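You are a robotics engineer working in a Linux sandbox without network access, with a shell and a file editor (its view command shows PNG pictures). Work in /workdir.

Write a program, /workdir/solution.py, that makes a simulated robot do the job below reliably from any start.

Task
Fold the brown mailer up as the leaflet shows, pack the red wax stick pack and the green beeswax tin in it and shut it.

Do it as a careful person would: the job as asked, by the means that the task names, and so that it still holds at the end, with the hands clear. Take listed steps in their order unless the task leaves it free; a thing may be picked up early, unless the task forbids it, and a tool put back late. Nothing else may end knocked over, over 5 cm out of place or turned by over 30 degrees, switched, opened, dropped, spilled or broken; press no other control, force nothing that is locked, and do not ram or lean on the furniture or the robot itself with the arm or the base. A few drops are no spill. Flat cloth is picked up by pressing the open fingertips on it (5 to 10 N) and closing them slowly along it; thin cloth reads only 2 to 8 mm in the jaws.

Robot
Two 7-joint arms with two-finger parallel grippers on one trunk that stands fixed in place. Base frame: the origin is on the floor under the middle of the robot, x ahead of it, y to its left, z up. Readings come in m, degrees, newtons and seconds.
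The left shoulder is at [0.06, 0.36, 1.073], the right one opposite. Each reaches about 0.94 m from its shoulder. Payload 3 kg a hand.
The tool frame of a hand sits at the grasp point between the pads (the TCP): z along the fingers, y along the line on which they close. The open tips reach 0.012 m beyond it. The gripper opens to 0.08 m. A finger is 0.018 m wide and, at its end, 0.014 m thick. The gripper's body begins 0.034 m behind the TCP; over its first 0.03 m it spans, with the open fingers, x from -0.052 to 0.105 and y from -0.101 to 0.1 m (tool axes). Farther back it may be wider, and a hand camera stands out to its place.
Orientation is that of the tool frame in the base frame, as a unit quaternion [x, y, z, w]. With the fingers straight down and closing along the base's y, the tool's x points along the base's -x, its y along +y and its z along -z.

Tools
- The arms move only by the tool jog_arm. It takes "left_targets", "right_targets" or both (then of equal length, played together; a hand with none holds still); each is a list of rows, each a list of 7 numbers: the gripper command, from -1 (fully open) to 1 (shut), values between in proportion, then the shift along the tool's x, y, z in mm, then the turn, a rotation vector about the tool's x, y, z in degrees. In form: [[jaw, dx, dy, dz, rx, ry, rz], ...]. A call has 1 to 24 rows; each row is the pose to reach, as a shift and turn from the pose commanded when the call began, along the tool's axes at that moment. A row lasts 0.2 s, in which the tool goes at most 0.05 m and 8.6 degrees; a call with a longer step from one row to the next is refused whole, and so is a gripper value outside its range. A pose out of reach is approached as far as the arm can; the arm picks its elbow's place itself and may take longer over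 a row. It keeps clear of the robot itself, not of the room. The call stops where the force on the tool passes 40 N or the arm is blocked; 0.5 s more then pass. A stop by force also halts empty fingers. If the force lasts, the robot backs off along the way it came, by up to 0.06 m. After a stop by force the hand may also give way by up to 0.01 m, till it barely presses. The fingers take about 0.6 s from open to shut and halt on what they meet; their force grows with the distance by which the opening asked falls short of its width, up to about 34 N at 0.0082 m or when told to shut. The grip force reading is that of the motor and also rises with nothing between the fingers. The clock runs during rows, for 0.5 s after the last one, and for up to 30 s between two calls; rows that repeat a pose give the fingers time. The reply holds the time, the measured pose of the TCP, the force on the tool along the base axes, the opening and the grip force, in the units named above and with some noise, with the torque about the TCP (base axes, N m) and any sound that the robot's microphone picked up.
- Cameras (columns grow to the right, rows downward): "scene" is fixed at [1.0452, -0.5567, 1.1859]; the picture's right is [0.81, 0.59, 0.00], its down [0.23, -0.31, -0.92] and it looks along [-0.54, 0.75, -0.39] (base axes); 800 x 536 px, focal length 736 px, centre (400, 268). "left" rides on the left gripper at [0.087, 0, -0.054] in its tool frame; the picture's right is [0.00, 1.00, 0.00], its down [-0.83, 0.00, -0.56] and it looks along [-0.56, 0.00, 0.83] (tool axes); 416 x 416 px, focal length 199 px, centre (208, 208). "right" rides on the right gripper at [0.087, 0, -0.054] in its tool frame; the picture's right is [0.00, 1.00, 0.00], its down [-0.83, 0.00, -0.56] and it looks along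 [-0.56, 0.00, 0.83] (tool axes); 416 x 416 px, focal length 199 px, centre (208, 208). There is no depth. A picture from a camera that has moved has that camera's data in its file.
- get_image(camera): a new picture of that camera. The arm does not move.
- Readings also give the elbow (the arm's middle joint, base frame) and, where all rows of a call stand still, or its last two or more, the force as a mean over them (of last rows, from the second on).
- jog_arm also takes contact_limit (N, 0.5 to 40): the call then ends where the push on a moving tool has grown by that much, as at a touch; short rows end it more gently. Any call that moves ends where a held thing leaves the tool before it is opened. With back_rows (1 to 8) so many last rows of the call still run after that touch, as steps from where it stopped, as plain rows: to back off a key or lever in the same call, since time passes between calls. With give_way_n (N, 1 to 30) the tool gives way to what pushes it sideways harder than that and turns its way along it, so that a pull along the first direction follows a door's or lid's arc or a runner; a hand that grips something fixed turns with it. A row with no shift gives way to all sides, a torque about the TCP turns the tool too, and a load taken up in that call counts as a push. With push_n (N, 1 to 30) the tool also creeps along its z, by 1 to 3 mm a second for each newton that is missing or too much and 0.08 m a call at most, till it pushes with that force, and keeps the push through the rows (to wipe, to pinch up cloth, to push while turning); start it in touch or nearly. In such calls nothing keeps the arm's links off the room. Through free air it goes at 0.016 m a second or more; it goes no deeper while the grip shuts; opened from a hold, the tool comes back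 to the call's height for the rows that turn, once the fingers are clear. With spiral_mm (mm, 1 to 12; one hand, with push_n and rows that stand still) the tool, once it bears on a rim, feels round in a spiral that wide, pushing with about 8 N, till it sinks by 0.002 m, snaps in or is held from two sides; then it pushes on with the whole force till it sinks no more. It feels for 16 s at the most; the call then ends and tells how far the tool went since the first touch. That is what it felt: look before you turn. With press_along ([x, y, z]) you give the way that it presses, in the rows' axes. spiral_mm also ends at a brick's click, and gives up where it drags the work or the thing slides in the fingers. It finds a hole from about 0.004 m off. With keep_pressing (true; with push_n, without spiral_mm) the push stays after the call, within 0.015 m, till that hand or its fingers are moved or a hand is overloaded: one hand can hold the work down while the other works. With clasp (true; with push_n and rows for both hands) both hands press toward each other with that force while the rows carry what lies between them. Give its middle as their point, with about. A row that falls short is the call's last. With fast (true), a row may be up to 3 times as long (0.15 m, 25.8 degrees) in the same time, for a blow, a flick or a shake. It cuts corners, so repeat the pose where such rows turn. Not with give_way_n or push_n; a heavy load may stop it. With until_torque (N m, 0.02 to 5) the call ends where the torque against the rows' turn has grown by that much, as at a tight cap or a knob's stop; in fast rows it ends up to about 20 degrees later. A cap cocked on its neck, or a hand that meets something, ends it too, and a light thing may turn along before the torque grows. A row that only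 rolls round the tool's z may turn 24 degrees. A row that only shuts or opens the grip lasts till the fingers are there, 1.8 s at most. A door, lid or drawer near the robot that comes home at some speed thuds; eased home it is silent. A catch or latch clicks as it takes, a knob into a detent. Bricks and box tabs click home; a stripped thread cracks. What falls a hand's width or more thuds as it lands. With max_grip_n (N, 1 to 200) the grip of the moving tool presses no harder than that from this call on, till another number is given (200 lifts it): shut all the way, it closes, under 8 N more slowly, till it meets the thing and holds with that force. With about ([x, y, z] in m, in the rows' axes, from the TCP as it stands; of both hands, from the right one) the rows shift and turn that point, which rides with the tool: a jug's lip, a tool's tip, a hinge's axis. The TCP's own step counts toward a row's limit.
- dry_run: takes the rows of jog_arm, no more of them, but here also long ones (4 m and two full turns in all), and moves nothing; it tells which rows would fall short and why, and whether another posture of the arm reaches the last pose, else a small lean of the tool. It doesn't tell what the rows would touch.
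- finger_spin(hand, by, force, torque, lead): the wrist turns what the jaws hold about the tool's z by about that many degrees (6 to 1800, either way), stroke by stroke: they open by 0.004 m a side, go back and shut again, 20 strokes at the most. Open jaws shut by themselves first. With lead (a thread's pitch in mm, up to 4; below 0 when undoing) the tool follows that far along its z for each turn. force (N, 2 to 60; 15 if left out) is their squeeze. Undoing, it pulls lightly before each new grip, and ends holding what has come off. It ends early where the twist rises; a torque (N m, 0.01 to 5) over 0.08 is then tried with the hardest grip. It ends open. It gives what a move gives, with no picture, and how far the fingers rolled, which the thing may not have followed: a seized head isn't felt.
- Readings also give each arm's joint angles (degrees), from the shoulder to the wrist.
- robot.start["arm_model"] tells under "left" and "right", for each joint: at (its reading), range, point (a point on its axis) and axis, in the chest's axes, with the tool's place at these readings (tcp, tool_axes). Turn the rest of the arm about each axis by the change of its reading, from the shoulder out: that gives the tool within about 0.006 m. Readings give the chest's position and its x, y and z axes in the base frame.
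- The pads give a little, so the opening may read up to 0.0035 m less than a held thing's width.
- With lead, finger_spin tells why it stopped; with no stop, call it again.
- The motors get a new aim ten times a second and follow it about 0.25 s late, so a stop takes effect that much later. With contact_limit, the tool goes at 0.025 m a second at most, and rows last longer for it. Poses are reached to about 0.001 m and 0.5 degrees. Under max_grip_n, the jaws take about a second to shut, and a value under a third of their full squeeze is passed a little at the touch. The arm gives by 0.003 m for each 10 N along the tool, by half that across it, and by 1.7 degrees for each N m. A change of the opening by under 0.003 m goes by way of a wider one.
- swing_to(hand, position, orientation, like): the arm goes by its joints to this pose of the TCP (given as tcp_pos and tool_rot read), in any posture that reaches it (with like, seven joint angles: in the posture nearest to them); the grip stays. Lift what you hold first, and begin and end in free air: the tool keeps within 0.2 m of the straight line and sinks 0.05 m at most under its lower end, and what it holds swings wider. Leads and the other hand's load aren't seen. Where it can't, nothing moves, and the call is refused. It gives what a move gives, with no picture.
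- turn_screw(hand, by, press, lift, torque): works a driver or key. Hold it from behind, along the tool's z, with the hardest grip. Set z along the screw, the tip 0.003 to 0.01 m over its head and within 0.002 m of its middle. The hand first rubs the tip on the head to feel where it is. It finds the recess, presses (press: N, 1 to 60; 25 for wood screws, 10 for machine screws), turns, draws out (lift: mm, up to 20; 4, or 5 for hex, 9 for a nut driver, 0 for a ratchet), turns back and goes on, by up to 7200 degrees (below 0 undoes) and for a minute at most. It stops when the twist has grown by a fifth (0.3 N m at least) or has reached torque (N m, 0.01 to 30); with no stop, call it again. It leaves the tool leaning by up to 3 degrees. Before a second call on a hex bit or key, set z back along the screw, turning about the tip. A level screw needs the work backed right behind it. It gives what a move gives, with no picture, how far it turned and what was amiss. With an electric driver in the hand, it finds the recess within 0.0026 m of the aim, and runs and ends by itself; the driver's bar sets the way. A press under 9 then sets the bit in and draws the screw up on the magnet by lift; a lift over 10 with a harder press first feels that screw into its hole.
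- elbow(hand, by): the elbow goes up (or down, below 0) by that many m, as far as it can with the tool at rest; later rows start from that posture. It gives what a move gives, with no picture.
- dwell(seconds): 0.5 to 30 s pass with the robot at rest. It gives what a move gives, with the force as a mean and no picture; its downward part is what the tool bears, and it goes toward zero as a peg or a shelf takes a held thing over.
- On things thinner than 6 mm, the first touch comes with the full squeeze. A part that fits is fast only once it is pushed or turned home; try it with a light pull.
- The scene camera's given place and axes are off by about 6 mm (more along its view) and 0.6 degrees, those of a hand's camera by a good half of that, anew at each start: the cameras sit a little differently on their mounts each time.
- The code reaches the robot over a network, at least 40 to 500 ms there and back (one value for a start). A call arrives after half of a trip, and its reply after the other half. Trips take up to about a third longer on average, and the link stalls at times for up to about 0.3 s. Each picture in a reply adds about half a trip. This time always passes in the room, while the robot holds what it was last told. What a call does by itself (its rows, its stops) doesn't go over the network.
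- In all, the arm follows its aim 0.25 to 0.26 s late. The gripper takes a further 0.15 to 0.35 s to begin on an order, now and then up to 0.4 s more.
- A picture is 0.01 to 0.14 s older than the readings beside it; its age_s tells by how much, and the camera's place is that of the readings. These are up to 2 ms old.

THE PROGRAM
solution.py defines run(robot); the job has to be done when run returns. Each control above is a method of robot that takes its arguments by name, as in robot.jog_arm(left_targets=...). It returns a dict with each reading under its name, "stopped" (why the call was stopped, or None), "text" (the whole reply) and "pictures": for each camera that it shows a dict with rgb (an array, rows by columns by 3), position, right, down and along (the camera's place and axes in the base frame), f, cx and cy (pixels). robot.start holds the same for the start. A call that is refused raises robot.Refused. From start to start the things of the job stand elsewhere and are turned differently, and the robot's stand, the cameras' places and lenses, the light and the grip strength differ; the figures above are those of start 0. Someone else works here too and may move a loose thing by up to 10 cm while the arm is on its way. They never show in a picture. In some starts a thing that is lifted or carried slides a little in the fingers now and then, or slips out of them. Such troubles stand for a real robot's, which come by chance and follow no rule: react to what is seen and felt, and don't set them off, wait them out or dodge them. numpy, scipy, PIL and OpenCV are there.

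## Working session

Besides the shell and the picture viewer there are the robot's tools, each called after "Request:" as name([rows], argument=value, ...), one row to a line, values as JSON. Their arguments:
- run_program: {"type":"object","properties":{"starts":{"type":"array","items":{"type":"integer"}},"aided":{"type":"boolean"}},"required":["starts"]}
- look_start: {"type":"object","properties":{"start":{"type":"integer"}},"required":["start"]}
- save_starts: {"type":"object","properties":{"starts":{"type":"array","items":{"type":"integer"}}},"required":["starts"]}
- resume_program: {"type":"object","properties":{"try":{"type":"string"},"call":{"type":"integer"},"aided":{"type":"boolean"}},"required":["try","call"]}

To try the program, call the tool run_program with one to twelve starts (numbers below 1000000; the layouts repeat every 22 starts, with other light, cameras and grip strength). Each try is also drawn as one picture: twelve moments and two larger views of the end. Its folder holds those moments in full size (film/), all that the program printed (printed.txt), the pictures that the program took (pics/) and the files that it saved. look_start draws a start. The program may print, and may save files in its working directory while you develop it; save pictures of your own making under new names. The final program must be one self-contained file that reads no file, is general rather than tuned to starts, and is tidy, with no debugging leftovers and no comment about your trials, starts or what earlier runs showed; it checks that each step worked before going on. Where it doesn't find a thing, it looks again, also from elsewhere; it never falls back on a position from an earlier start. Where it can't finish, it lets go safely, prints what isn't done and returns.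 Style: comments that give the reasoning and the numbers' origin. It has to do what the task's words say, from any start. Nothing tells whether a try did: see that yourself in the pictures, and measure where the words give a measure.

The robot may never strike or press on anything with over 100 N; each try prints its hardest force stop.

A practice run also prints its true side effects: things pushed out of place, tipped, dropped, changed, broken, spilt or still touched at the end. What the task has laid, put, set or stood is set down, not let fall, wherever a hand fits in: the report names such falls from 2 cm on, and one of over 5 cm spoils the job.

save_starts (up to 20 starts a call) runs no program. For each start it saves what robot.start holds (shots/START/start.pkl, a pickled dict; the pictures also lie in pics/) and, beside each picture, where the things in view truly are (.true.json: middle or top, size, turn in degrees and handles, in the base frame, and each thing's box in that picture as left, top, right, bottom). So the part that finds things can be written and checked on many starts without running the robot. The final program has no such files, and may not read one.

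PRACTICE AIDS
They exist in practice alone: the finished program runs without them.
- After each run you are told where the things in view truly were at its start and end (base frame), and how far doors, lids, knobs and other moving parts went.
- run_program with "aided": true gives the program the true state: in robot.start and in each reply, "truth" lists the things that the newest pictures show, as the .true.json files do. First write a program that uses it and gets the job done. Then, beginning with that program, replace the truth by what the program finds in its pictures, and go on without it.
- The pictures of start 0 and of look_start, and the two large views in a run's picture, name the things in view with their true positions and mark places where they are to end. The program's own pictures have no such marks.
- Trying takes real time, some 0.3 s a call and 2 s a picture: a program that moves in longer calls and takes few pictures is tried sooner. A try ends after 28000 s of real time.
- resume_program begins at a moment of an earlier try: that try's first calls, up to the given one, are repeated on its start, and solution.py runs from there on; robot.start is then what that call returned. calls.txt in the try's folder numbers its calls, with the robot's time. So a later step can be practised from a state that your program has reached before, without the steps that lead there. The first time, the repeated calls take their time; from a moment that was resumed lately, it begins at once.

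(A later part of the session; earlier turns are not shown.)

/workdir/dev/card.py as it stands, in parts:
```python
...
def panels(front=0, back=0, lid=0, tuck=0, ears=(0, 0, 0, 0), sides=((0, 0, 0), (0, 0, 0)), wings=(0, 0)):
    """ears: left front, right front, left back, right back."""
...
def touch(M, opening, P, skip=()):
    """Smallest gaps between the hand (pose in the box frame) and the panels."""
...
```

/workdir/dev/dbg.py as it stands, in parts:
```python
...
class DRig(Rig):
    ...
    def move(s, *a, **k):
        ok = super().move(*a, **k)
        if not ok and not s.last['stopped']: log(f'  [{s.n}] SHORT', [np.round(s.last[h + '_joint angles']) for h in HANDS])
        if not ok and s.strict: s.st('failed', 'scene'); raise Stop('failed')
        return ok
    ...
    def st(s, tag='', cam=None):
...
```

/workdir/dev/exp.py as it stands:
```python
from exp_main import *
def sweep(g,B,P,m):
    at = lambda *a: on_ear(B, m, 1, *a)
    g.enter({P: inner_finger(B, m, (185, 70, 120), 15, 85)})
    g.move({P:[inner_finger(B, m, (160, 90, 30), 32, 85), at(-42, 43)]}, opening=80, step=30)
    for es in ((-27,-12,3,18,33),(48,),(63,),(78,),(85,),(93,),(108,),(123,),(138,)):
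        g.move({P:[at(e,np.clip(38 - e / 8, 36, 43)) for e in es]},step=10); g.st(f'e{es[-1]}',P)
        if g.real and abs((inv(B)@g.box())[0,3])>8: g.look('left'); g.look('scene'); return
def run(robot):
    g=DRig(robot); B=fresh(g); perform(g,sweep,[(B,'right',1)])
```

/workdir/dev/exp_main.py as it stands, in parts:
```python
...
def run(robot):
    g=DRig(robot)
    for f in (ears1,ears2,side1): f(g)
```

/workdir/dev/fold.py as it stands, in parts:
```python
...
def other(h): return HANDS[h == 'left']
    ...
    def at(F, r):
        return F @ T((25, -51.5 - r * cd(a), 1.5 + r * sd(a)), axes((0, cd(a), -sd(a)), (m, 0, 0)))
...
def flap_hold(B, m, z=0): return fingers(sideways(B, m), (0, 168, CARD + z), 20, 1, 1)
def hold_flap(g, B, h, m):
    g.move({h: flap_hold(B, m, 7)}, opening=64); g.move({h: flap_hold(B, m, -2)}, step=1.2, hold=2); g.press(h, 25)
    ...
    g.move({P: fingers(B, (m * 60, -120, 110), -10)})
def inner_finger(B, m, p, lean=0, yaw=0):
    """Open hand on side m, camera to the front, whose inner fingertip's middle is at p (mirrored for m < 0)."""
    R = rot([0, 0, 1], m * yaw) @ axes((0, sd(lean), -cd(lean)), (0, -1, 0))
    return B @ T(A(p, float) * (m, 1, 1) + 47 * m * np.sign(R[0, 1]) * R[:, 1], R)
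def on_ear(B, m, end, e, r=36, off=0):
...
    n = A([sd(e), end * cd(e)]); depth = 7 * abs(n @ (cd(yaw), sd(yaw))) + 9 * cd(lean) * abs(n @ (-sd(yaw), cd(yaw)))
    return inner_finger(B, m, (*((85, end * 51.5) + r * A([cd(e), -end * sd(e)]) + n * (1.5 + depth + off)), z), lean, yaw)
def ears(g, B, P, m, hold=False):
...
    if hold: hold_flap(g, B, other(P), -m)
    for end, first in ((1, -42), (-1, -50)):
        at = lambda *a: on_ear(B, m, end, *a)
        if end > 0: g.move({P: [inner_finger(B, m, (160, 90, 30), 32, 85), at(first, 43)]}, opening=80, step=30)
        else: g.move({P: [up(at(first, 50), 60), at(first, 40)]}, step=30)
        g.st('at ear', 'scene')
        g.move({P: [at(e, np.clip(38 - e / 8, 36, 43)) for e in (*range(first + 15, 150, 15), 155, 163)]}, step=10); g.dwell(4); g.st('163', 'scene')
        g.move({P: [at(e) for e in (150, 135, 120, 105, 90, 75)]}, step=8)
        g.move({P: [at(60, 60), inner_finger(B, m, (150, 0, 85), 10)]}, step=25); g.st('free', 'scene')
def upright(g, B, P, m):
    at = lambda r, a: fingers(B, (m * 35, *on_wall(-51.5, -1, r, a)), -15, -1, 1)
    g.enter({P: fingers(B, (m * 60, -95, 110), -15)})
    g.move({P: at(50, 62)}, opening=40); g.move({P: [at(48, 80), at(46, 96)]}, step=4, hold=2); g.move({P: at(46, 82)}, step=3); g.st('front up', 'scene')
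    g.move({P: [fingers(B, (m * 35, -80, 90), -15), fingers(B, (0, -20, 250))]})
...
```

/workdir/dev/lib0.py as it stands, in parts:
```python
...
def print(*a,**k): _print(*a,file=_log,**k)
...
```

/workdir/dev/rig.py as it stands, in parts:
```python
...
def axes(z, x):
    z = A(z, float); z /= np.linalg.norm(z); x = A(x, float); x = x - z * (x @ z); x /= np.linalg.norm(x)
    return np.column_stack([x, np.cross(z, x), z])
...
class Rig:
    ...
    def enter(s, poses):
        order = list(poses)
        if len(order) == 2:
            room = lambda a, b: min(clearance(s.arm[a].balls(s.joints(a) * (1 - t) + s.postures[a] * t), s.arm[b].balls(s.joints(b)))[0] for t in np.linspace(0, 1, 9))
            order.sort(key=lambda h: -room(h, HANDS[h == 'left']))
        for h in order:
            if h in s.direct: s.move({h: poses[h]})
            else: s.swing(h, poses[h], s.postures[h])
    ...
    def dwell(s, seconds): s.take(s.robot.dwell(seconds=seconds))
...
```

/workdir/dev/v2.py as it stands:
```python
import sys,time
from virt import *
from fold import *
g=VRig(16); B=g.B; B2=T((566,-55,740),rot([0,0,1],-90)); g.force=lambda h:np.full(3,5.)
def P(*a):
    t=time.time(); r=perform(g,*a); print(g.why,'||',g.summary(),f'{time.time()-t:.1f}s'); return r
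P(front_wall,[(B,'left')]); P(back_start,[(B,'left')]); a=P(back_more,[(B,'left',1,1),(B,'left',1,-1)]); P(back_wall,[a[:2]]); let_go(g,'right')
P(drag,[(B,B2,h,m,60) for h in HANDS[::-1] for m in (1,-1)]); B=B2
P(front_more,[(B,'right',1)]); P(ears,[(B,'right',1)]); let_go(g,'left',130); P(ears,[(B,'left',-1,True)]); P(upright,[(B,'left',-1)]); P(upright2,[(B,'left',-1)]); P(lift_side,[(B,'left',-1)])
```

```bash
cd /workdir; dev/L 100 270
```

```text
== 040_start16 20:06:37
sweep 20 L 50 R 12lim c 176 sw [70] ['right', 1]
[5] 242s e33 l(-158,2.9,5.7|-0,-5,24) r(162,66,25|2,1,2) B=88? F=92? lbe=-23? lfe=-28? rbe=42? rfe=-28? box(0,0,2) 0 t0?
[7] 244s e48 l(-158,3.0,5.7|-1,-5,25) r(162,46,26|1,-1,1) B=88? F=92? lbe=-23? lfe=-28? rbe=59? rfe=-28? box(0,0,2) 0 t0?
[9] 245s e63 l(-158,3.0,5.8|-1,-5,24) r(159,26,25|3,-0,1) B=88? F=92? lbe=-23? lfe=-28? rbe=74? rfe=-28? box(0,0,2) 0 t0?
[11] 247s e78 l(-158,3.0,5.7|-1,-5,24) r(150,19,24|1,-0,2) B=88? F=92? lbe=-23? lfe=-28? rbe=85? rfe=-28? box(0,0,1) 0 t0?
[13] 248s e85 l(-158,3.0,5.7|-1,-5,24) r(144,17,25|1,-0,0) B=88? F=92? lbe=-23? lfe=-28? rbe=91? rfe=-28? box(0,0,1) 0 t0?
[15] 249s e93 l(-158,3.0,5.7|-1,-4,24) r(141,15,25|5,0,2) B=88? F=92? lbe=-23? lfe=-28? rbe=96? rfe=-28? box(0,0,2) 0 t0?
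[17] 250s e108 l(-159,3.6,5.8|-5,-4,24) r(138,15,25|17,0,4) B=88? F=92? lbe=-23? lfe=-28? rbe=96? rfe=-28? box(-1,0,2) 0 t0?
[19] 251s e123 l(-163,4.8,5.8|-13,-3,24) r(133,17,26|24,1,7) B=88? F=92? lbe=-23? lfe=-28? rbe=96? rfe=-28? box(-6,2,2) 0 t1?
  [20] STOP stopped in row 1 (left hand): limit at 40 N 
[23] 256s e138 l(-157,2.1,6.2|1,1,2) r(115,19,24|1,1,0) B=88? F=92? lbe=-23? lfe=-28? rbe=103? rfe=-28? box(-19,6,1) 1 t0?
```

```bash
cd /workdir/dev; python3 - <<'EOF'
s=open('fold.py').read()
s=s.replace("    lean, yaw, z = (32, np.clip(65 - e, 0, 85), 24) if end > 0 else (0, 0, 22)","    lean, yaw = (32, np.clip(65 - e, 0, 85)) if end > 0 else (0, 0)\n    z = np.interp(e, (45, 75, 110, 140), (24, 32, 42, 20))")
s=s.replace("[at(e, np.clip(38 - e / 8, 36, 43)) for e in (*range(first + 15, 150, 15), 155, 163)]}, step=10)","[at(e, np.interp(e, (-40, 20, 75, 110, 140), (43, 38, 38, 34, 36))) for e in (*range(first + 15, 160, 15), 170)]}, step=10)")
s=s.replace("g.dwell(4); g.st('163', 'scene')","g.dwell(4); g.st('170', ['scene',P])")
open('fold.py','w').write(s)
EOF
cp exp_main.py exp.py
```

```text
(no output)
```

Request:
resume_program(try="038_start16", call=120, aided=true)

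```text
start 16: the program ran to its end; ended at 282 s after 25 calls; force stops 1, the hardest at 40 N; side effects: none; picture: runs/041_start16/film.png
truly, at the start (base frame, m): brown mailer middle [0.532, -0.045, 0.741], turned -43.0 degrees; red wax stick pack middle [0.471, 0.191, 0.748], turned 27.0 degrees; brown mailer inside top [0.534, -0.042, 0.743], turned -43.0 degrees; green beeswax tin middle [0.334, 0.148, 0.749], turned -48.0 degrees; brown mailer right front ear middle [0.556, -0.177, 0.741], turned to -0.0 degrees (shut 90.0, open 0.0); brown mailer front wall middle [0.476, -0.105, 0.741], turned to 0.0 degrees (shut 90.0, open 0.0); brown mailer right outer wall middle [0.619, -0.126, 0.741], turned to -0.0 degrees (shut 90.0, open 0.0); brown mailer right wall top middle [0.644, -0.149, 0.741], turned to -0.0 degrees (shut 90.0, open 0.0); brown mailer right inner wall middle [0.668, -0.171, 0.741], turned to -0.0 degrees (shut 90.0, open 0.0); brown mailer left lid wing middle [0.569, 0.142, 0.741], turned to 0.0 degrees (shut 90.0, open 0.0); brown mailer left back ear middle [0.507, 0.087, 0.741], turned to 0.0 degrees (shut 90.0, open 0.0); brown mailer right back ear middle [0.665, -0.059, 0.741], turned to 0.0 degrees (shut 90.0, open 0.0); mailer leaflet middle [0.778, 0.236, 0.887], turned -47.0 degrees; brown mailer left inner wall middle [0.395, 0.081, 0.741], turned to -0.0 degrees (shut 90.0, open 0.0); brown mailer left front ear middle [0.398, -0.032, 0.741], turned to -0.0 degrees (shut 90.0, open 0.0); brown mailer back wall middle [0.587, 0.015, 0.741], turned to -0.0 degrees (shut 90.0, open 0.0)
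truly, at the end (base frame, m): brown mailer middle [0.598, -0.031, 0.742], turned -85.0 degrees; red wax stick pack middle [0.471, 0.191, 0.748], turned 27.0 degrees; brown mailer inside top [0.602, -0.031, 0.744], turned -85.0 degrees; green beeswax tin middle [0.334, 0.148, 0.749], turned -48.0 degrees; brown mailer left lid wing middle [0.637, 0.073, 0.852], turned to 1.5 degrees (shut 90.0, open 0.0); brown mailer right inner wall middle [0.615, -0.216, 0.742], turned to 1.0 degrees (shut 90.0, open 0.0); brown mailer right wall top middle [0.612, -0.183, 0.742], turned to 0.9 degrees (shut 90.0, open 0.0); brown mailer left front ear middle [0.528, 0.068, 0.771], turned to -28.1 degrees (shut 90.0, open 0.0); brown mailer right front ear middle [0.567, -0.139, 0.772], turned to 26.1 degrees (shut 90.0, open 0.0); brown mailer left back ear middle [0.648, 0.08, 0.771], turned to -22.7 degrees (shut 90.0, open 0.0); brown mailer right outer wall middle [0.609, -0.15, 0.742], turned to -1.6 degrees (shut 90.0, open 0.0); brown mailer left wall top middle [0.584, 0.121, 0.742], turned to 0.3 degrees (shut 90.0, open 0.0); brown mailer left outer wall middle [0.587, 0.087, 0.742], turned to 0.4 degrees (shut 90.0, open 0.0); brown mailer left inner wall middle [0.581, 0.154, 0.742], turned to 0.4 degrees (shut 90.0, open 0.0); brown mailer right lid wing middle [0.655, -0.125, 0.854], turned to 0.2 degrees (shut 90.0, open 0.0); brown mailer lid middle [0.646, -0.026, 0.853], turned to 0.3 degrees (shut 90.0, open 0.0)
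truly, parts that move: brown mailer right front ear turns from 90 (shut) to 0 (open) degrees: -0 at the start, -27.7 to 29.8 on the way, 26.1 at the end; brown mailer front wall turns from 90 (shut) to 0 (open) degrees: 0 at the start, 0 to 95.7 on the way, 92.3 at the end; brown mailer right outer wall turns from 90 (shut) to 0 (open) degrees: -0 at the start, -1.6 to -0 on the way, -1.6 at the end; brown mailer right wall top turns from 90 (shut) to 0 (open) degrees: -0 at the start, -0.4 to 1 on the way, 0.9 at the end; brown mailer right inner wall turns from 90 (shut) to 0 (open) degrees: -0 at the start, -0 to 1.2 on the way, 1 at the end; brown mailer left lid wing turns from 90 (shut) to 0 (open) degrees: 0 at the start, 0 to 2.3 on the way, 1.5 at the end; brown mailer left back ear turns from 90 (shut) to 0 (open) degrees: 0 at the start, -23 to 0 on the way, -22.7 at the end; brown mailer right back ear turns from 90 (shut) to 0 (open) degrees: 0 at the start, -23 to 166.1 on the way, 96.5 at the end
right front ear 26.1
```

```bash
cd /workdir; dev/L 100 270
```

```text
== 041_start16 20:11:45
ears 20 L 50 R 12lim c 151 sw [70] ['right', 1]
[4] 240s at ear l(-158,2.9,5.7|1,-5,25) r(113,135,23|0,0,0) B=89? F=92? lbe=-23? lfe=-28? rbe=-21? rfe=-28? box(0,0,2) 0 t0?
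[9] 252s 170 l(-158,3.1,5.7|-1,-4,24) r(99,34,21|2,-1,-0) B=82? F=92? lbe=-23? lfe=-28? rbe=166? rfe=-28? box(0,0,2) 0 t0?
[12] 257s free l(-158,3.2,5.7|-1,-5,24) r(198,-0.9,85|-0,1,0) B=80? F=92 lbe=-23? lfe=-28? rbe=97? rfe=-28? box(0,0,2) 0 t0?
[14] 260s at ear l(-158,3.2,5.8|-2,-5,25) r(149,-93,24|0,-1,-0) B=80? F=92? lbe=-23? lfe=-28? rbe=97? rfe=-28? box(0,0,2) 0 t0?
  [15] STOP stopped in row 20 (left hand): limit at 40 N 
[20] 274s 170 l(-158,2.6,6.0|1,-0,2) r(101,-34,20|-0,-0,-0) B=92? F=92? lbe=-23? lfe=-30? llw=2? rbe=96? rfe=26? box(-35,31,2) 3 t0?
[23] 280s free l(-158,2.4,6.1|0,-1,2) r(197,-1.0,86|1,1,1) B=92? F=92? lbe=-23? lfe=-28? llw=2? rbe=96? rfe=26? box(-34,34,2) 4 t0?
[25] 282s CHECKPOINT ears l(-135,-19,137|-1,1,0) r(217,-48,86|0,0,1) B=92? F=92? lbe=-23? lfe=-28? rbe=96? rfe=26? row=-2? box(0,0,2) 0 t0?
```

```bash
cd /workdir/dev; python3 - <<'EOF'
s=open('fold.py').read()
def cut(s,a,b,new): i=s.index(a); j=s.index(b,i); return s[:i]+new+s[j:]
s=cut(s,"def on_ear","def upright",'''def on_ear(B, m, end, e, r=None):
    r = r or np.interp(e, (-40, 20, 75, 110, 140), (43, 40, 38, 34, 36))
    yaw = np.clip(65 - e if end > 0 else 85 - e, 0, 85)
    lean = np.interp(e, (35, 50), (28, 32)) if end > 0 else np.interp(e, (50, 100), (28, 0))
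    z = np.interp(e, (30, 50, 75, 110, 140), (11, 24, 34, 42, 20))
    n = A([sd(e), end * cd(e)]); depth = 7 * abs(n @ (cd(yaw), sd(yaw))) + 9 * cd(lean) * abs(n @ (-sd(yaw), cd(yaw)))
    return inner_finger(B, m, (*((85, end * 51.5) + r * A([cd(e), -end * sd(e)]) + n * (1.5 + depth)), z), lean, yaw)
def ears(g, B, P, m, hold=False):
    g.enter({P: inner_finger(B, m, (185, 70, 120), 15, 85), **({other(P): flap_hold(B, -m, 130)} if hold else {})})
    if hold: hold_flap(g, B, other(P), -m)
    for end in (1, -1):
        at = lambda *a: on_ear(B, m, end, *a)
        g.move({P: [inner_finger(B, m, (160, end * 90, 85), 20, 85), inner_finger(B, m, (155, end * 90, 30), 28, 85), at(-42)]}, opening=80, step=30)
        g.st('at ear', 'scene')
        g.move({P: [at(e) for e in (*range(-25, 160, 15), 168)]}, step=10); g.dwell(3); g.st('168', ['scene',P])
        g.move({P: [at(e) for e in (150, 135)] + [T((0, 0, -15)) @ at(e) for e in (120, 105, 90)]}, step=8)
        g.move({P: [inner_finger(B, m, (115, end * 15, 35), 16 + 16 * end), inner_finger(B, m, (160, 0, 85), 10)]}, step=25); g.st('free', 'scene')
''')
open('fold.py','w').write(s)
EOF
cat > t1.py <<'EOF'
from fold import *
from card import *
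I=np.eye(4)
for end in (1,-1):
  for e in (-42,-25,-10,5,20,35,50,65,80,95,110,125,140,168):
    E=(-25,e if end<0 else -25,-20,e if end>0 else 95)
    print(end,e,touch(on_ear(I,1,end,e),80,panels(90,90,ears=E),skip=[('pad','RB' if end>0 else 'RF'),('pad','Router'),('pad','Rinner'),('pad','Rtop')]))
EOF
python3 t1.py;python3 v2.py | cut -c1-170 | sed -n 7,8p
```

```text
1 -42 shank/RB -9 body/Rwing 1 body/RB 7
1 -25 shank/RB -7 body/RB 9 body/Rwing 10
1 -10 shank/RB -7 body/RB 10 body/Rwing 13
1 5 shank/RB -8 body/RB 10 cam/table 15
1 20 shank/RB -9 body/RB 9 cam/table 15
1 35 shank/RB -8 body/RB 12 cam/Rinner 16
1 50 shank/RB 0 body/RF 14 body/front 15
1 65 shank/RB 1 cam/RF 16 body/RF 20
1 80 shank/RB 6 cam/RF 10 body/RF 19
1 95 shank/RB 9 cam/RF 11 box/Rwing 20
1 110 shank/RB 12 cam/RF 12 box/Rwing 20
1 125 shank/RB 7 cam/RF 8 body/RF 17
1 140 cam/RF 5 shank/RB 8 pad/base 12
1 168 cam/RF -3 box/Rwing 2 box/lid 6
-1 -42 shank/RF -6 body/RF 9 cam/table 15
-1 -25 shank/RF 4 body/RF 11 cam/table 15
-1 -10 shank/RF 3 body/RF 13 cam/table 15
-1 5 shank/RF 5 body/RF 14 cam/table 15
-1 20 shank/RF 9 cam/table 15 body/RF 17
-1 35 shank/RF 10 cam/table 18 body/RF 19
-1 50 shank/RF 9 body/front 11 body/RF 13
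-1 65 shank/RF 4 body/front 9 body/RF 9
-1 80 shank/RF 2 body/front 16 body/RF 16
-1 95 shank/RF 0 pad/RB 11 box/Rwing 16
-1 110 shank/RF 4 pad/RB 11 box/Rwing 14
-1 125 shank/RF 0 pad/RB 11 shank/RB 12
-1 140 shank/RF -2 body/RF 6 body/front 14
-1 168 shank/RF 0 body/front 4 body/RF 6
ears 23 L 50 R 16lim c 158 sw [70] ['right', 1] || c 125 box/body@168 | leaf 98 lcam@swingr | tab 20 rcam@168 | lim 10 r2@at ear |  0.6s
ears 18 L 10room R 50 c 145 sw [40, 40] ['left', -1, True] || c 125 body/box@168 | leaf 12 lbody@at ear | tab 20 lcam@168 | lim 12 l6@168 |  1.3s
```

```bash
cd /workdir/dev; python3 - <<'EOF'
s=open('fold.py').read()
s=s.replace("np.interp(e, (-40, 20, 75, 110, 140), (43, 40, 38, 34, 36))","np.interp(e, (35, 60, 75, 110, 140), (43 + 3 * end, 39, 38, 34, 36))").replace("np.clip(65 - e if end > 0 else 85 - e, 0, 85)","np.clip(85 - 1.1 * e, 0, 85)")
open('fold.py','w').write(s)
EOF
python3 t1.py | awk 'NR<10 || (NR>14&&NR<24)'
```

```text
1 -42 shank/RB -6 body/Rwing 3 body/RB 8
1 -25 shank/RB -3 body/RB 11 body/Rwing 14
1 -10 shank/RB -1 body/RB 14 cam/table 15
1 5 shank/RB 1 body/RB 15 cam/table 15
1 20 shank/RB 1 body/RB 15 cam/table 15
1 35 shank/RB 1 body/RB 17 box/Rwing 18
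1 50 shank/RB 0 body/RF 13 box/Rwing 15
1 65 shank/RB 2 body/RF 14 body/front 14
1 80 shank/RB 6 cam/RF 10 body/RF 19
-1 -42 shank/RF -8 body/RF 7 body/Rwing 13
-1 -25 shank/RF -21 body/RF 10 cam/table 15
-1 -10 shank/RF 3 body/RF 12 cam/table 15
-1 5 shank/RF 5 body/RF 13 cam/table 15
-1 20 shank/RF 9 cam/table 15 body/RF 17
-1 35 shank/RF 10 body/RF 18 cam/table 18
-1 50 shank/RF 9 body/front 10 body/RF 11
-1 65 shank/RF 4 body/RF 8 body/front 8
-1 80 shank/RF 1 body/RF 16 body/front 17
```

Request:
resume_program(try="038_start16", call=120, aided=true)

```text
start 16: the program ran to its end; ended at 268 s after 16 calls; force stops 0; side effects: kit box left inner is still touched; kit box right front ear is still touched; kit box does not stay where it was left; picture: runs/042_start16/film.png
truly, at the start (base frame, m): brown mailer middle [0.532, -0.045, 0.741], turned -43.0 degrees; red wax stick pack middle [0.471, 0.191, 0.748], turned 27.0 degrees; brown mailer inside top [0.534, -0.042, 0.743], turned -43.0 degrees; green beeswax tin middle [0.334, 0.148, 0.749], turned -48.0 degrees; brown mailer right front ear middle [0.556, -0.177, 0.741], turned to -0.0 degrees (shut 90.0, open 0.0); brown mailer front wall middle [0.476, -0.105, 0.741], turned to 0.0 degrees (shut 90.0, open 0.0); brown mailer right outer wall middle [0.619, -0.126, 0.741], turned to -0.0 degrees (shut 90.0, open 0.0); brown mailer right wall top middle [0.644, -0.149, 0.741], turned to -0.0 degrees (shut 90.0, open 0.0); brown mailer right inner wall middle [0.668, -0.171, 0.741], turned to -0.0 degrees (shut 90.0, open 0.0); brown mailer left lid wing middle [0.569, 0.142, 0.741], turned to 0.0 degrees (shut 90.0, open 0.0); brown mailer left back ear middle [0.507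, 0.087, 0.741], turned to 0.0 degrees (shut 90.0, open 0.0); brown mailer right back ear middle [0.665, -0.059, 0.741], turned to 0.0 degrees (shut 90.0, open 0.0); mailer leaflet middle [0.778, 0.236, 0.887], turned -47.0 degrees; brown mailer left inner wall middle [0.395, 0.081, 0.741], turned to -0.0 degrees (shut 90.0, open 0.0); brown mailer left front ear middle [0.398, -0.032, 0.741], turned to -0.0 degrees (shut 90.0, open 0.0); brown mailer back wall middle [0.587, 0.015, 0.741], turned to -0.0 degrees (shut 90.0, open 0.0)
truly, at the end (base frame, m): brown mailer middle [0.576, -0.047, 0.751], turned -87.0 degrees; red wax stick pack middle [0.471, 0.191, 0.748], turned 27.0 degrees; brown mailer inside top [0.58, -0.046, 0.752], turned -87.0 degrees; brown mailer left wall top middle [0.568, 0.106, 0.741], turned to -1.0 degrees (shut 90.0, open 0.0); brown mailer left inner wall middle [0.566, 0.139, 0.741], turned to 1.1 degrees (shut 90.0, open 0.0); brown mailer left outer wall middle [0.57, 0.072, 0.741], turned to 6.0 degrees (shut 90.0, open 0.0); brown mailer right wall top middle [0.584, -0.197, 0.747], turned to 3.9 degrees (shut 90.0, open 0.0); brown mailer right outer wall middle [0.583, -0.164, 0.753], turned to -17.9 degrees (shut 90.0, open 0.0); brown mailer right front ear middle [0.554, -0.136, 0.786], turned to 72.7 degrees (shut 90.0, open 0.0); brown mailer right inner wall middle [0.586, -0.23, 0.744], turned to 3.6 degrees (shut 90.0, open 0.0); brown mailer left back ear middle [0.631, 0.065, 0.768], turned to -22.0 degrees (shut 90.0, open 0.0); brown mailer left front ear middle [0.512, 0.058, 0.77], turned to -27.7 degrees (shut 90.0, open 0.0); brown mailer right back ear middle [0.611, -0.125, 0.789], turned to 93.5 degrees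 (shut 90.0, open 0.0); brown mailer left lid wing middle [0.625, 0.067, 0.851], turned to 0.3 degrees (shut 90.0, open 0.0); brown mailer right lid wing middle [0.636, -0.131, 0.871], turned to 0.2 degrees (shut 90.0, open 0.0); brown mailer front wall middle [0.528, -0.046, 0.78], turned to 96.4 degrees (shut 90.0, open 0.0)
truly, parts that move: brown mailer right front ear turns from 90 (shut) to 0 (open) degrees: -0 at the start, -27.7 to 72.7 on the way, 72.7 at the end; brown mailer front wall turns from 90 (shut) to 0 (open) degrees: 0 at the start, 0 to 96.4 on the way, 96.4 at the end; brown mailer right outer wall turns from 90 (shut) to 0 (open) degrees: -0 at the start, -17.9 to -0 on the way, -17.9 at the end; brown mailer right wall top turns from 90 (shut) to 0 (open) degrees: -0 at the start, -0.4 to 3.9 on the way, 3.9 at the end; brown mailer right inner wall turns from 90 (shut) to 0 (open) degrees: -0 at the start, -0 to 3.6 on the way, 3.6 at the end; brown mailer left lid wing turns from 90 (shut) to 0 (open) degrees: 0 at the start, 0 to 0.3 on the way, 0.3 at the end; brown mailer left back ear turns from 90 (shut) to 0 (open) degrees: 0 at the start, -23 to 0 on the way, -22 at the end; brown mailer right back ear turns from 90 (shut) to 0 (open) degrees: 0 at the start, -23 to 162.5 on the way, 93.5 at the end
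failed
```

```bash
cd /workdir; dev/L 100 290
```

```text
== 042_start16 20:16:21
ears 28 L 50 R 19lim c 151 sw [54] ['right', 1]
[4] 240s at ear l(-158,2.9,5.8|-0,-6,25) r(116,138,9.5|-0,-1,1) B=83? F=92? lbe=-23? lfe=-28? rbe=-17? rfe=-28? box(0,0,2) 0 t0?
[9] 251s 168 l(-158,3.2,5.8|-1,-5,25) r(99,34,20|1,-1,-1) B=78? F=92? lbe=-23? lfe=-28? rbe=162? rfe=-28? box(0,0,2) 0 t0?
[12] 257s free l(-158,3.2,5.8|-1,-5,25) r(208,-0.0,85|-0,-1,-0) B=78? F=92 lbe=-23? lfe=-28? rbe=94? rfe=-28? box(0,0,2) 0 t0?
[14] 262s at ear l(-158,3.3,5.8|-1,-2,23) r(110,-41,12|-0,0,-1) B=78? F=92? lbe=-23? lfe=-28? rbe=94? rfe=-28? box(0,0,2) 0 t0?
  [15] SHORT [array([-26.,  50.,  43., 123., -42.,  18., -46.]), array([ 47.,  29., -25., 131.,  33.,  25.,  -6.])]
[16] 267s failed l(-163,5.5,5.7|-13,-2,23) r(139,-13,42|31,-3,14) B=78? F=96? lbe=-22? lfe=-28? low=6? rbe=94? rfe=73? riw=4? row=-18? rwt=4? box(-8,9,11) 2 t6?
```

```bash
cd /workdir/dev; python3 - <<'EOF'
s=open('fold.py').read()
def cut(s,a,b,new): i=s.index(a); j=s.index(b,i); return s[:i]+new+s[j:]
s=cut(s,"def inner_finger","def upright",'''def one_finger(B, m, p, lean=0, yaw=0, k=1):
    """Open hand on side m, camera to the front (yaw 0) or outward (90); p (mirrored for m < 0) is the middle of the inner/front (k=1) or outer/back fingertip."""
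    R = rot([0, 0, 1], m * yaw) @ axes((0, sd(lean), -cd(lean)), (0, -1, 0))
    return B @ T((A(p, float) + 47 * k * A([cd(yaw), sd(yaw), 0])) * (m, 1, 1), R)
def on_ear(B, m, end, e):
    if end > 0: r, z, lean, yaw = np.interp(e, (55, 100, 140), (46, 41, 38)), 14, 30, np.clip(85 - 1.1 * e, 0, 85)
    else: r, z, lean, yaw = np.interp(e, (55, 100, 140), (44, 38, 36)), 19, np.interp(e, (100, 160), (28, 5)), 90
    n = A([sd(e), end * cd(e)]); depth = 7 * abs(n @ (cd(yaw), sd(yaw))) + 9 * cd(lean) * abs(n @ (-sd(yaw), cd(yaw)))
    return one_finger(B, m, (*((85, end * 51.5) + r * A([cd(e), -end * sd(e)]) + n * (1.5 + depth)), z), lean, yaw, end)
def ears(g, B, P, m, hold=False):
    g.enter({P: one_finger(B, m, (185, 70, 120), 15, 85), **({other(P): flap_hold(B, -m, 130)} if hold else {})})
    if hold: hold_flap(g, B, other(P), -m)
    for end in (1, -1):
        at = lambda e: on_ear(B, m, end, e)
        g.move({P: [one_finger(B, m, (175, end * 92, 70), 20, 88, end), one_finger(B, m, (160, end * 92, 28), 28, 88, end), at(-42)]}, opening=80, step=30)
        g.st('at ear', 'scene')
        g.move({P: [at(e) for e in (*range(-25, 160, 15), 168)]}, step=10); g.dwell(3); g.st('168', ['scene',P])
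        g.move({P: [at(e) for e in (150, 135, 120, 105, 90)]}, step=8)
        g.move({P: [one_finger(B, m, (125, end * 12, 30), 28, 45 - 45 * end, end), one_finger(B, m, (175, -20, 85), 15, 45 - 45 * end, end)]}, step=25); g.st('free', 'scene')
''')
open('fold.py','w').write(s)
EOF
python3 t1.py;python3 v2.py | cut -c1-170 | sed -n 7,8p
```

```text
1 -42 shank/RB -5 body/Rwing 5 body/RB 11
1 -25 shank/RB -3 cam/table 14 body/RB 15
1 -10 shank/RB 1 cam/table 14 body/RB 17
1 5 shank/RB 1 cam/table 14 body/RB 18
1 20 shank/RB 1 cam/table 14 body/RB 18
1 35 shank/RB 1 cam/table 14 body/RB 18
1 50 shank/RB 1 body/RF 8 cam/table 14
1 65 shank/RB 0 body/front 2 body/RF 4
1 80 shank/RB -2 body/front 6 body/RF 6
1 95 shank/RB -2 body/front 5 body/RF 5
1 110 shank/RB 2 body/front 6 body/RF 6
1 125 shank/RB 5 pad/base 6 body/RF 7
1 140 cam/RF 6 pad/base 6 shank/RB 8
1 168 cam/RF -2 box/Rwing 0 box/lid 4
-1 -42 shank/RF -7 body/RF 14 cam/table 23
-1 -25 shank/RF -3 body/RF 18 cam/table 23
-1 -10 shank/RF -2 body/RF 20 cam/table 23
-1 5 shank/RF 1 body/RF 21 cam/table 23
-1 20 shank/RF 3 body/RF 23 cam/table 23
-1 35 shank/RF 6 cam/table 23 body/RF 24
-1 50 shank/RF 8 cam/table 23 body/RF 25
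-1 65 shank/RF 9 body/Rwing 15 cam/table 23
-1 80 body/Rwing 9 shank/RF 9 pad/RB 16
-1 95 body/Rwing 8 shank/RF 10 pad/RB 10
-1 110 body/front 6 body/RF 6 body/RB 7
-1 125 body/front 2 body/RF 3 body/RB 3
-1 140 body/front 1 body/RF 1 body/RB 2
-1 168 body/front 2 body/RF 3 shank/RF 3
ears 28 L 50 R 19lim c 152 sw [54] ['right', 1] || c 123 box/body@168 | leaf 98 lcam@swingr | tab 19 rcam@168 | lim 11 r7@free |  1.1s
ears 14 L 6room R 50 c 152 sw [40, 40] ['left', -1, True] || c 123 body/box@168 | leaf 5 lcam@at ear | tab 19 lcam@168 | lim 13 l6@168 |  2.0s
```

Request:
resume_program(try="038_start16", call=120, aided=true)

```text
start 16: the program ran to its end; ended at 337 s after 52 calls; force stops 2, the hardest at 40 N; side effects: kit box right side is still touched; picture: runs/043_start16/film.png
truly, at the start (base frame, m): brown mailer middle [0.532, -0.045, 0.741], turned -43.0 degrees; red wax stick pack middle [0.471, 0.191, 0.748], turned 27.0 degrees; brown mailer inside top [0.534, -0.042, 0.743], turned -43.0 degrees; green beeswax tin middle [0.334, 0.148, 0.749], turned -48.0 degrees; brown mailer right front ear middle [0.556, -0.177, 0.741], turned to -0.0 degrees (shut 90.0, open 0.0); brown mailer front wall middle [0.476, -0.105, 0.741], turned to 0.0 degrees (shut 90.0, open 0.0); brown mailer right outer wall middle [0.619, -0.126, 0.741], turned to -0.0 degrees (shut 90.0, open 0.0); brown mailer right wall top middle [0.644, -0.149, 0.741], turned to -0.0 degrees (shut 90.0, open 0.0); brown mailer right inner wall middle [0.668, -0.171, 0.741], turned to -0.0 degrees (shut 90.0, open 0.0); brown mailer left lid wing middle [0.569, 0.142, 0.741], turned to 0.0 degrees (shut 90.0, open 0.0); brown mailer left back ear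 middle [0.507, 0.087, 0.741], turned to 0.0 degrees (shut 90.0, open 0.0); brown mailer right back ear middle [0.665, -0.059, 0.741], turned to 0.0 degrees (shut 90.0, open 0.0); mailer leaflet middle [0.778, 0.236, 0.887], turned -47.0 degrees; brown mailer left inner wall middle [0.395, 0.081, 0.741], turned to -0.0 degrees (shut 90.0, open 0.0); brown mailer left front ear middle [0.398, -0.032, 0.741], turned to -0.0 degrees (shut 90.0, open 0.0); brown mailer back wall middle [0.587, 0.015, 0.741], turned to -0.0 degrees (shut 90.0, open 0.0)
truly, at the end (base frame, m): brown mailer middle [0.563, -0.084, 0.742], turned -89.0 degrees; red wax stick pack middle [0.429, 0.153, 0.748], turned 34.0 degrees; green beeswax tin middle [0.334, 0.148, 0.749], turned -48.0 degrees; brown mailer right wall top middle [0.566, -0.237, 0.741], turned to 1.3 degrees (shut 90.0, open 0.0); brown mailer right outer wall middle [0.565, -0.203, 0.741], turned to -0.1 degrees (shut 90.0, open 0.0); brown mailer right inner wall middle [0.566, -0.27, 0.742], turned to 0.4 degrees (shut 90.0, open 0.0); brown mailer right back ear middle [0.595, -0.167, 0.771], turned to 95.2 degrees (shut 90.0, open 0.0); brown mailer right front ear middle [0.537, -0.167, 0.769], turned to 96.9 degrees (shut 90.0, open 0.0); brown mailer right lid wing middle [0.62, -0.183, 0.852], turned to 0.2 degrees (shut 90.0, open 0.0); brown mailer left inner wall middle [0.561, 0.101, 0.742], turned to 0.6 degrees (shut 90.0, open 0.0); brown mailer left front ear middle [0.504, 0.021, 0.771], turned to -21.0 degrees (shut 90.0, open 0.0); brown mailer left wall top middle [0.561, 0.068, 0.742], turned to 0.6 degrees (shut 90.0, open 0.0); brown mailer back wall middle [0.616, -0.084, 0.772], turned to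 88.0 degrees (shut 90.0, open 0.0); brown mailer left outer wall middle [0.562, 0.035, 0.742], turned to -0.0 degrees (shut 90.0, open 0.0); brown mailer front wall middle [0.513, -0.085, 0.772], turned to 92.7 degrees (shut 90.0, open 0.0); brown mailer left lid wing middle [0.617, 0.016, 0.852], turned to 0.1 degrees (shut 90.0, open 0.0)
truly, parts that move: brown mailer right front ear turns from 90 (shut) to 0 (open) degrees: -0 at the start, -27.7 to 166.7 on the way, 96.9 at the end; brown mailer front wall turns from 90 (shut) to 0 (open) degrees: 0 at the start, 0 to 92.7 on the way, 92.7 at the end; brown mailer right outer wall turns from 90 (shut) to 0 (open) degrees: -0 at the start, -0.1 to 0.5 on the way, -0.1 at the end; brown mailer right wall top turns from 90 (shut) to 0 (open) degrees: -0 at the start, -0.7 to 1.3 on the way, 1.3 at the end; brown mailer right inner wall turns from 90 (shut) to 0 (open) degrees: -0 at the start, -0 to 0.8 on the way, 0.4 at the end; brown mailer left lid wing turns from 90 (shut) to 0 (open) degrees: 0 at the start, 0 to 0.3 on the way, 0.1 at the end; brown mailer left back ear turns from 90 (shut) to 0 (open) degrees: 0 at the start, -42 to 25.2 on the way, 25.2 at the end; brown mailer right back ear turns from 90 (shut) to 0 (open) degrees: 0 at the start, -23 to 165.8 on the way, 95.2 at the end
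left back ear 25.2
```

```bash
cd /workdir; dev/L 100 290
```

```text
== 043_start16 20:22:06
ears 29 L 50 R 20lim c 150 sw [54] ['right', 1]
[4] 240s at ear l(-158,2.9,5.7|1,-5,24) r(115,137,13|-0,0,-1) B=84? F=92? lbe=-23? lfe=-28? rbe=-18? rfe=-28? box(0,0,2) 0 t0?
[9] 252s 168 l(-158,3.3,5.8|-0,-4,24) r(97,34,14|-0,0,-1) B=81? F=92? lbe=-23? lfe=-28? rbe=166? rfe=-28? box(0,1,2) 0 t0?
[12] 257s free l(-158,3.3,5.9|-2,-3,22) r(222,-20,86|0,1,1) B=81? F=92 lbe=-23? lfe=-28? rbe=96? rfe=-28? box(0,1,2) 0 t0?
[14] 261s at ear l(-158,3.3,5.9|-1,-3,24) r(109,-136,19|-0,-0,-0) B=81? F=92? lbe=-23? lfe=-28? rbe=96? rfe=-28? box(0,1,2) 0 t0?
[18] 271s 168 l(-158,3.4,5.9|0,-2,23) r(52,-81,17|0,1,0) B=81? F=85? lbe=-23? lfe=-28? rbe=96? rfe=167? box(0,1,2) 0 t0?
[21] 276s free l(-158,3.5,5.9|-1,-2,24) r(174,-65,85|-0,-0,0) B=81? F=86? lbe=-23? lfe=-28? rbe=96? rfe=97? box(0,1,2) 0 t0?
[23] 278s CHECKPOINT ears l(-158,2.0,124|-1,0,0) r(174,-66,85|1,-0,-0) B=81? F=86? lbe=-23? lfe=-28? rbe=96? rfe=97? box(0,0,2) 0 t0?
ears 32 L 22lim R 50 c 152 sw [36, 35] ['left', -1, True]
[32] 294s at ear l(-120,140,7.0|-8,6,6) r(161,1.1,5.8|3,-6,22) B=91? F=86? lbe=-42? lfe=-28? rbe=96? rfe=97? box(1,-1,1) 0 t0?
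  [33] STOP stopped in row 18 (right hand): limit at 40 N 
  [35] STOP stopped in row 6 (right hand): limit at 40 N 
[40] 312s 168 l(-99,34,14|-1,-0,0) r(163,3.5,5.7|8,1,23) B=90? F=86? lbe=25? lfe=-19? rbe=95? rfe=97? box(30,-4,2) 0 t0?
[43] 317s free l(-225,-19,84|-0,0,0) r(163,3.8,5.9|8,2,23) B=88? F=93? lbe=25? lfe=-21? rbe=95? rfe=97? box(30,-4,2) 0 t0?
[45] 322s at ear l(-112,-137,17|0,-1,1) r(163,3.7,5.9|7,1,23) B=88? F=93? lbe=25? lfe=-21? rbe=95? rfe=97? box(30,-4,2) 0 t0?
[49] 331s 168 l(-54,-80,18|0,0,1) r(162,3.7,5.9|8,1,24) B=88? F=93? lbe=25? lfe=-21? rbe=95? rfe=97? box(30,-4,2) 0 t0?
[52] 336s free l(-176,-67,85|0,0,-0) r(162,3.6,5.8|6,1,22) B=88? F=93? lbe=25? lfe=-21? rbe=95? rfe=97? box(29,-5,2) 0 t0?
[52] 336s CHECKPOINT ears2 l(-176,-67,85|0,0,-0) r(162,3.6,5.8|6,1,22) B=88? F=93? lbe=25? lfe=-21? rbe=95? rfe=97? box(29,-5,2) 0 t0?
```

```bash
cd /workdir/dev; python3 - <<'EOF'
s=open('fold.py').read()
s=s.replace("(46, 41, 38)), 14, 30,","(46, 41, 38)), 18, 28,")
s=s.replace("g.enter({P: one_finger(B, m, (185, 70, 120), 15, 85),","g.enter({P: one_finger(B, m, (185, 60, 120), 15, 85),")
s=s.replace("[one_finger(B, m, (175, end * 92, 70), 20, 88, end), one_finger(B, m, (160, end * 92, 28), 28, 88, end), at(-42)]}","[one_finger(B, m, (x, end * y, z), lean, 88, end) for x, y, z, lean in ((165, 100, 70, 24), (145, 108, 30, 28), (125, 106, 19, 28))]}")
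s=s.replace("[at(e) for e in (*range(-25, 160, 15), 168)]}, step=10); g.dwell(3); g.st('168'","[at(e) for e in (*range(-10, 160, 15), 165)]}, step=10); g.dwell(2); g.st('165'")
open('fold.py','w').write(s)
s=open('exp.py').read()
s=s.replace("(ears1,ears2,side1)","(ears2,side1)")
open('exp.py','w').write(s)
EOF
python3 v2.py | cut -c1-170 | sed -n 7,8p; grep " 27[6-9]\.. s" ../runs/043_start16/calls.txt
```

```text
ears 30 L 50 R 21lim c 152 sw [54] ['right', 1] || c 124 box/body@165 | leaf 98 lcam@swingr | tab 27 rcam@165 | lim 13 r7@free |  1.3s
ears 13 L 6room R 50 c 152 sw [40, 40] ['left', -1, True] || c 124 body/box@165 | leaf 5 lcam@at ear | tab 27 lcam@165 | lim 16 l6@165 |  2.5s
140 276.3 s jog_arm
141 276.5 s get_image
142 278.4 s jog_arm
143 278.6 s get_image
144 278.9 s get_image
```

Request:
resume_program(try="043_start16", call=143, aided=true)

```text
start 16: the program ran to its end; ended at 391 s after 66 calls; force stops 0; side effects: kit box right inner is still touched; kit box left side is still touched; kit box left inner is still touched; picture: runs/044_start16/film.png
truly, at the start (base frame, m): brown mailer middle [0.532, -0.045, 0.741], turned -43.0 degrees; red wax stick pack middle [0.471, 0.191, 0.748], turned 27.0 degrees; brown mailer inside top [0.534, -0.042, 0.743], turned -43.0 degrees; green beeswax tin middle [0.334, 0.148, 0.749], turned -48.0 degrees; brown mailer right front ear middle [0.556, -0.177, 0.741], turned to -0.0 degrees (shut 90.0, open 0.0); brown mailer front wall middle [0.476, -0.105, 0.741], turned to 0.0 degrees (shut 90.0, open 0.0); brown mailer right outer wall middle [0.619, -0.126, 0.741], turned to -0.0 degrees (shut 90.0, open 0.0); brown mailer right wall top middle [0.644, -0.149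, 0.741], turned to -0.0 degrees (shut 90.0, open 0.0); brown mailer right inner wall middle [0.668, -0.171, 0.741], turned to -0.0 degrees (shut 90.0, open 0.0); brown mailer left lid wing middle [0.569, 0.142, 0.741], turned to 0.0 degrees (shut 90.0, open 0.0); brown mailer left back ear middle [0.507, 0.087, 0.741], turned to 0.0 degrees (shut 90.0, open 0.0); brown mailer right back ear middle [0.665, -0.059, 0.741], turned to 0.0 degrees (shut 90.0, open 0.0); mailer leaflet middle [0.778, 0.236, 0.887], turned -47.0 degrees; brown mailer left inner wall middle [0.395, 0.081, 0.741], turned to -0.0 degrees (shut 90.0, open 0.0); brown mailer left front ear middle [0.398, -0.032, 0.741], turned to -0.0 degrees (shut 90.0, open 0.0); brown mailer back wall middle [0.587, 0.015, 0.741], turned to -0.0 degrees (shut 90.0, open 0.0)
truly, at the end (base frame, m): brown mailer middle [0.571, -0.054, 0.742], turned -90.0 degrees; red wax stick pack middle [0.471, 0.191, 0.748], turned 27.0 degrees; brown mailer inside top [0.575, -0.054, 0.743], turned -90.0 degrees; green beeswax tin middle [0.334, 0.148, 0.749], turned -48.0 degrees; brown mailer left front ear middle [0.542, 0.03, 0.77], turned to 90.1 degrees (shut 90.0, open 0.0); brown mailer right wall top middle [0.572, -0.207, 0.742], turned to -0.2 degrees (shut 90.0, open 0.0); brown mailer left inner wall middle [0.57, 0.02, 0.781], turned to 135.2 degrees (shut 90.0, open 0.0); brown mailer right inner wall middle [0.572, -0.24, 0.741], turned to 0.1 degrees (shut 90.0, open 0.0); brown mailer left outer wall middle [0.57, 0.034, 0.772], turned to 90.5 degrees (shut 90.0, open 0.0); brown mailer left wall top middle [0.57, 0.032, 0.806], turned to 23.7 degrees (shut 90.0, open 0.0); brown mailer right outer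 wall middle [0.572, -0.173, 0.742], turned to 0.0 degrees (shut 90.0, open 0.0); brown mailer left back ear middle [0.598, 0.031, 0.77], turned to 90.1 degrees (shut 90.0, open 0.0); brown mailer front wall middle [0.52, -0.055, 0.772], turned to 91.5 degrees (shut 90.0, open 0.0); brown mailer right back ear middle [0.6, -0.137, 0.77], turned to 95.5 degrees (shut 90.0, open 0.0); brown mailer right front ear middle [0.543, -0.137, 0.77], turned to 97.1 degrees (shut 90.0, open 0.0); brown mailer left lid wing middle [0.618, 0.045, 0.852], turned to 0.2 degrees (shut 90.0, open 0.0)
truly, parts that move: brown mailer right front ear turns from 90 (shut) to 0 (open) degrees: -0 at the start, -27.7 to 166.7 on the way, 97.1 at the end; brown mailer front wall turns from 90 (shut) to 0 (open) degrees: 0 at the start, 0 to 92.7 on the way, 91.5 at the end; brown mailer right outer wall turns from 90 (shut) to 0 (open) degrees: -0 at the start, -0 to 5.7 on the way, 0 at the end; brown mailer right wall top turns from 90 (shut) to 0 (open) degrees: -0 at the start, -0.8 to -0 on the way, -0.2 at the end; brown mailer right inner wall turns from 90 (shut) to 0 (open) degrees: -0 at the start, -0 to 0.8 on the way, 0.1 at the end; brown mailer left lid wing turns from 90 (shut) to 0 (open) degrees: 0 at the start, 0 to 0.3 on the way, 0.2 at the end; brown mailer left back ear turns from 90 (shut) to 0 (open) degrees: 0 at the start, -23 to 158.6 on the way, 90.1 at the end; brown mailer right back ear turns from 90 (shut) to 0 (open) degrees: 0 at the start, -23 to 165.8 on the way, 95.5 at the end
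failed
```

```bash
cd /workdir; dev/L 100 290
```

```text
== 044_start16 20:29:31
ears 36 L 29lim R 50 c 152 sw [35, 35] ['left', -1, True]
[9] 294s at ear l(-127,153,21|1,0,-0) r(161,-0.5,5.9|0,-6,22) B=81? F=86? lbe=-23? lfe=-28? rbe=96? rfe=97? box(0,1,2) 0 t0?
[14] 304s 165 l(-98,31,19|-1,-0,0) r(161,0.2,5.8|-1,-5,22) B=84? F=86? lbe=158? lfe=-28? rbe=96? rfe=97? box(0,2,2) 0 t0?
[17] 310s free l(-224,-21,86|-0,1,-0) r(161,0.3,5.8|-0,-5,21) B=82 F=86? lbe=90? lfe=-28? rbe=96? rfe=97? box(0,2,2) 0 t0?
[19] 314s at ear l(-125,-153,19|0,-1,-0) r(161,0.3,5.8|-1,-4,21) B=82? F=86? lbe=90? lfe=-28? rbe=96? rfe=97? box(0,2,2) 0 t0?
[23] 322s 165 l(-54,-79,22|-1,0,1) r(161,0.5,5.8|-1,-3,21) B=82? F=84? lbe=90? lfe=164? rbe=96? rfe=97? box(0,2,2) 0 t0?
[26] 328s free l(-177,-67,87|-1,-1,0) r(161,0.5,5.8|-0,-3,21) B=82 F=83? lbe=90? lfe=94? rbe=96? rfe=97? box(0,2,2) 0 t0?
[26] 328s CHECKPOINT ears2 l(-177,-67,87|-1,-1,0) r(161,0.5,5.8|-0,-3,21) B=82 F=83? lbe=90? lfe=94? rbe=96? rfe=97? box(0,2,2) 0 t0?
upright 36 L 36lim R 50 c 77 sw [25] ['left', -1]
[32] 339s front up l(-34,-68,45|0,-1,-0) r(161,-1.4,5.8|-1,-4,21) B=82? F=93? lbe=90? lfe=94? rbe=96? rfe=97? box(0,1,2) 0 t0?
upright2 37 L 50 R 50 c 115 sw [32] ['left', -1]
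[38] 350s back up l(-25,74,195|0,0,-0) r(161,-1.2,5.8|-1,-3,21) B=92? F=93? lbe=90? lfe=94? rbe=96? rfe=97? box(0,1,2) 0 t0?
lift_side 37 L 50 R 50 c 133 sw [40] ['left', -1]
[47] 365s squeeze 4.1 l(-250,-22,0.5|-10,-1,4) r(161,-1.1,5.8|5,-3,21) B=92 F=93 lbe=90 lfe=94 rbe=96 rfe=97 box(0,1,2) 0 t0
[50] 370s toggled l(-232,-21,41|-12,-2,9) r(161,-0.9,5.8|6,-2,22) B=92? F=93? lbe=90? lfe=94? liw=34? lwt=10? rbe=96? rfe=97? box(1,1,2) -1 t0?
[52] 371s 70 l(-209,-21,53|-2,-1,0) r(161,-0.9,5.8|6,-3,21) B=92? F=93? lbe=90? lfe=94? liw=61? lwt=12? rbe=96? rfe=97? box(1,1,2) -1 t0?
[54] 374s let go l(-254,-22,3.5|-0,1,0) r(161,-1.0,5.7|6,-2,21) B=92? F=93? lbe=90 lfe=94? liw=29? rbe=96? rfe=97? box(1,1,2) 0 t0?
[56] 378s pass 2 l(-216,-22,55|-2,-0,-1) r(161,-1.0,5.7|6,-2,21) B=92 F=93? lbe=90? lfe=94? liw=49? low=8? lwt=8? rbe=96? rfe=97? box(1,1,3) -1 t1?
[58] 380s upright l(-167,-21,97|-2,-2,-0) r(161,-0.9,5.7|5,-2,20) B=92? F=93? lbe=90? lfe=94? liw=69? low=23? lwt=13? rbe=96? rfe=97? row=6? box(1,1,10) -1 t6?
[60] 384s level l(-72,-20,53|-0,-1,2) r(161,-0.9,5.7|6,-2,21) B=91? F=93? lbe=90? lfe=94? liw=92? low=87? lwt=12? rbe=96? rfe=97? box(1,1,1) -1 t0?
[62] 386s down l(-69,-21,27|-1,1,1) r(161,-0.9,5.7|5,-2,20) B=91? F=92? lbe=90? lfe=93? liw=127? low=87? lwt=10? rbe=96? rfe=97? box(0,1,2) -1 t0?
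[64] 389s w33 33.5 l(-73,-22,26|1,-1,1) r(161,-0.9,5.7|5,-2,21) B=91? F=92? lbe=90? lfe=90? liw=138? low=90? lwt=8? rbe=96? rfe=97? box(0,1,2) -1 t0?
  [65] STOP stopped in row 4 (left hand): the held thing left the tool; the commanded pose is now the measured one
[66] 390s failed l(-78,-21,25|-0,1,0) r(161,-0.8,6.1|0,-0,0) B=91? F=92? lbe=90? lfe=90? liw=136? low=90? lwt=21? rbe=96? rfe=97? box(-1,2,2) -1 t0?
```

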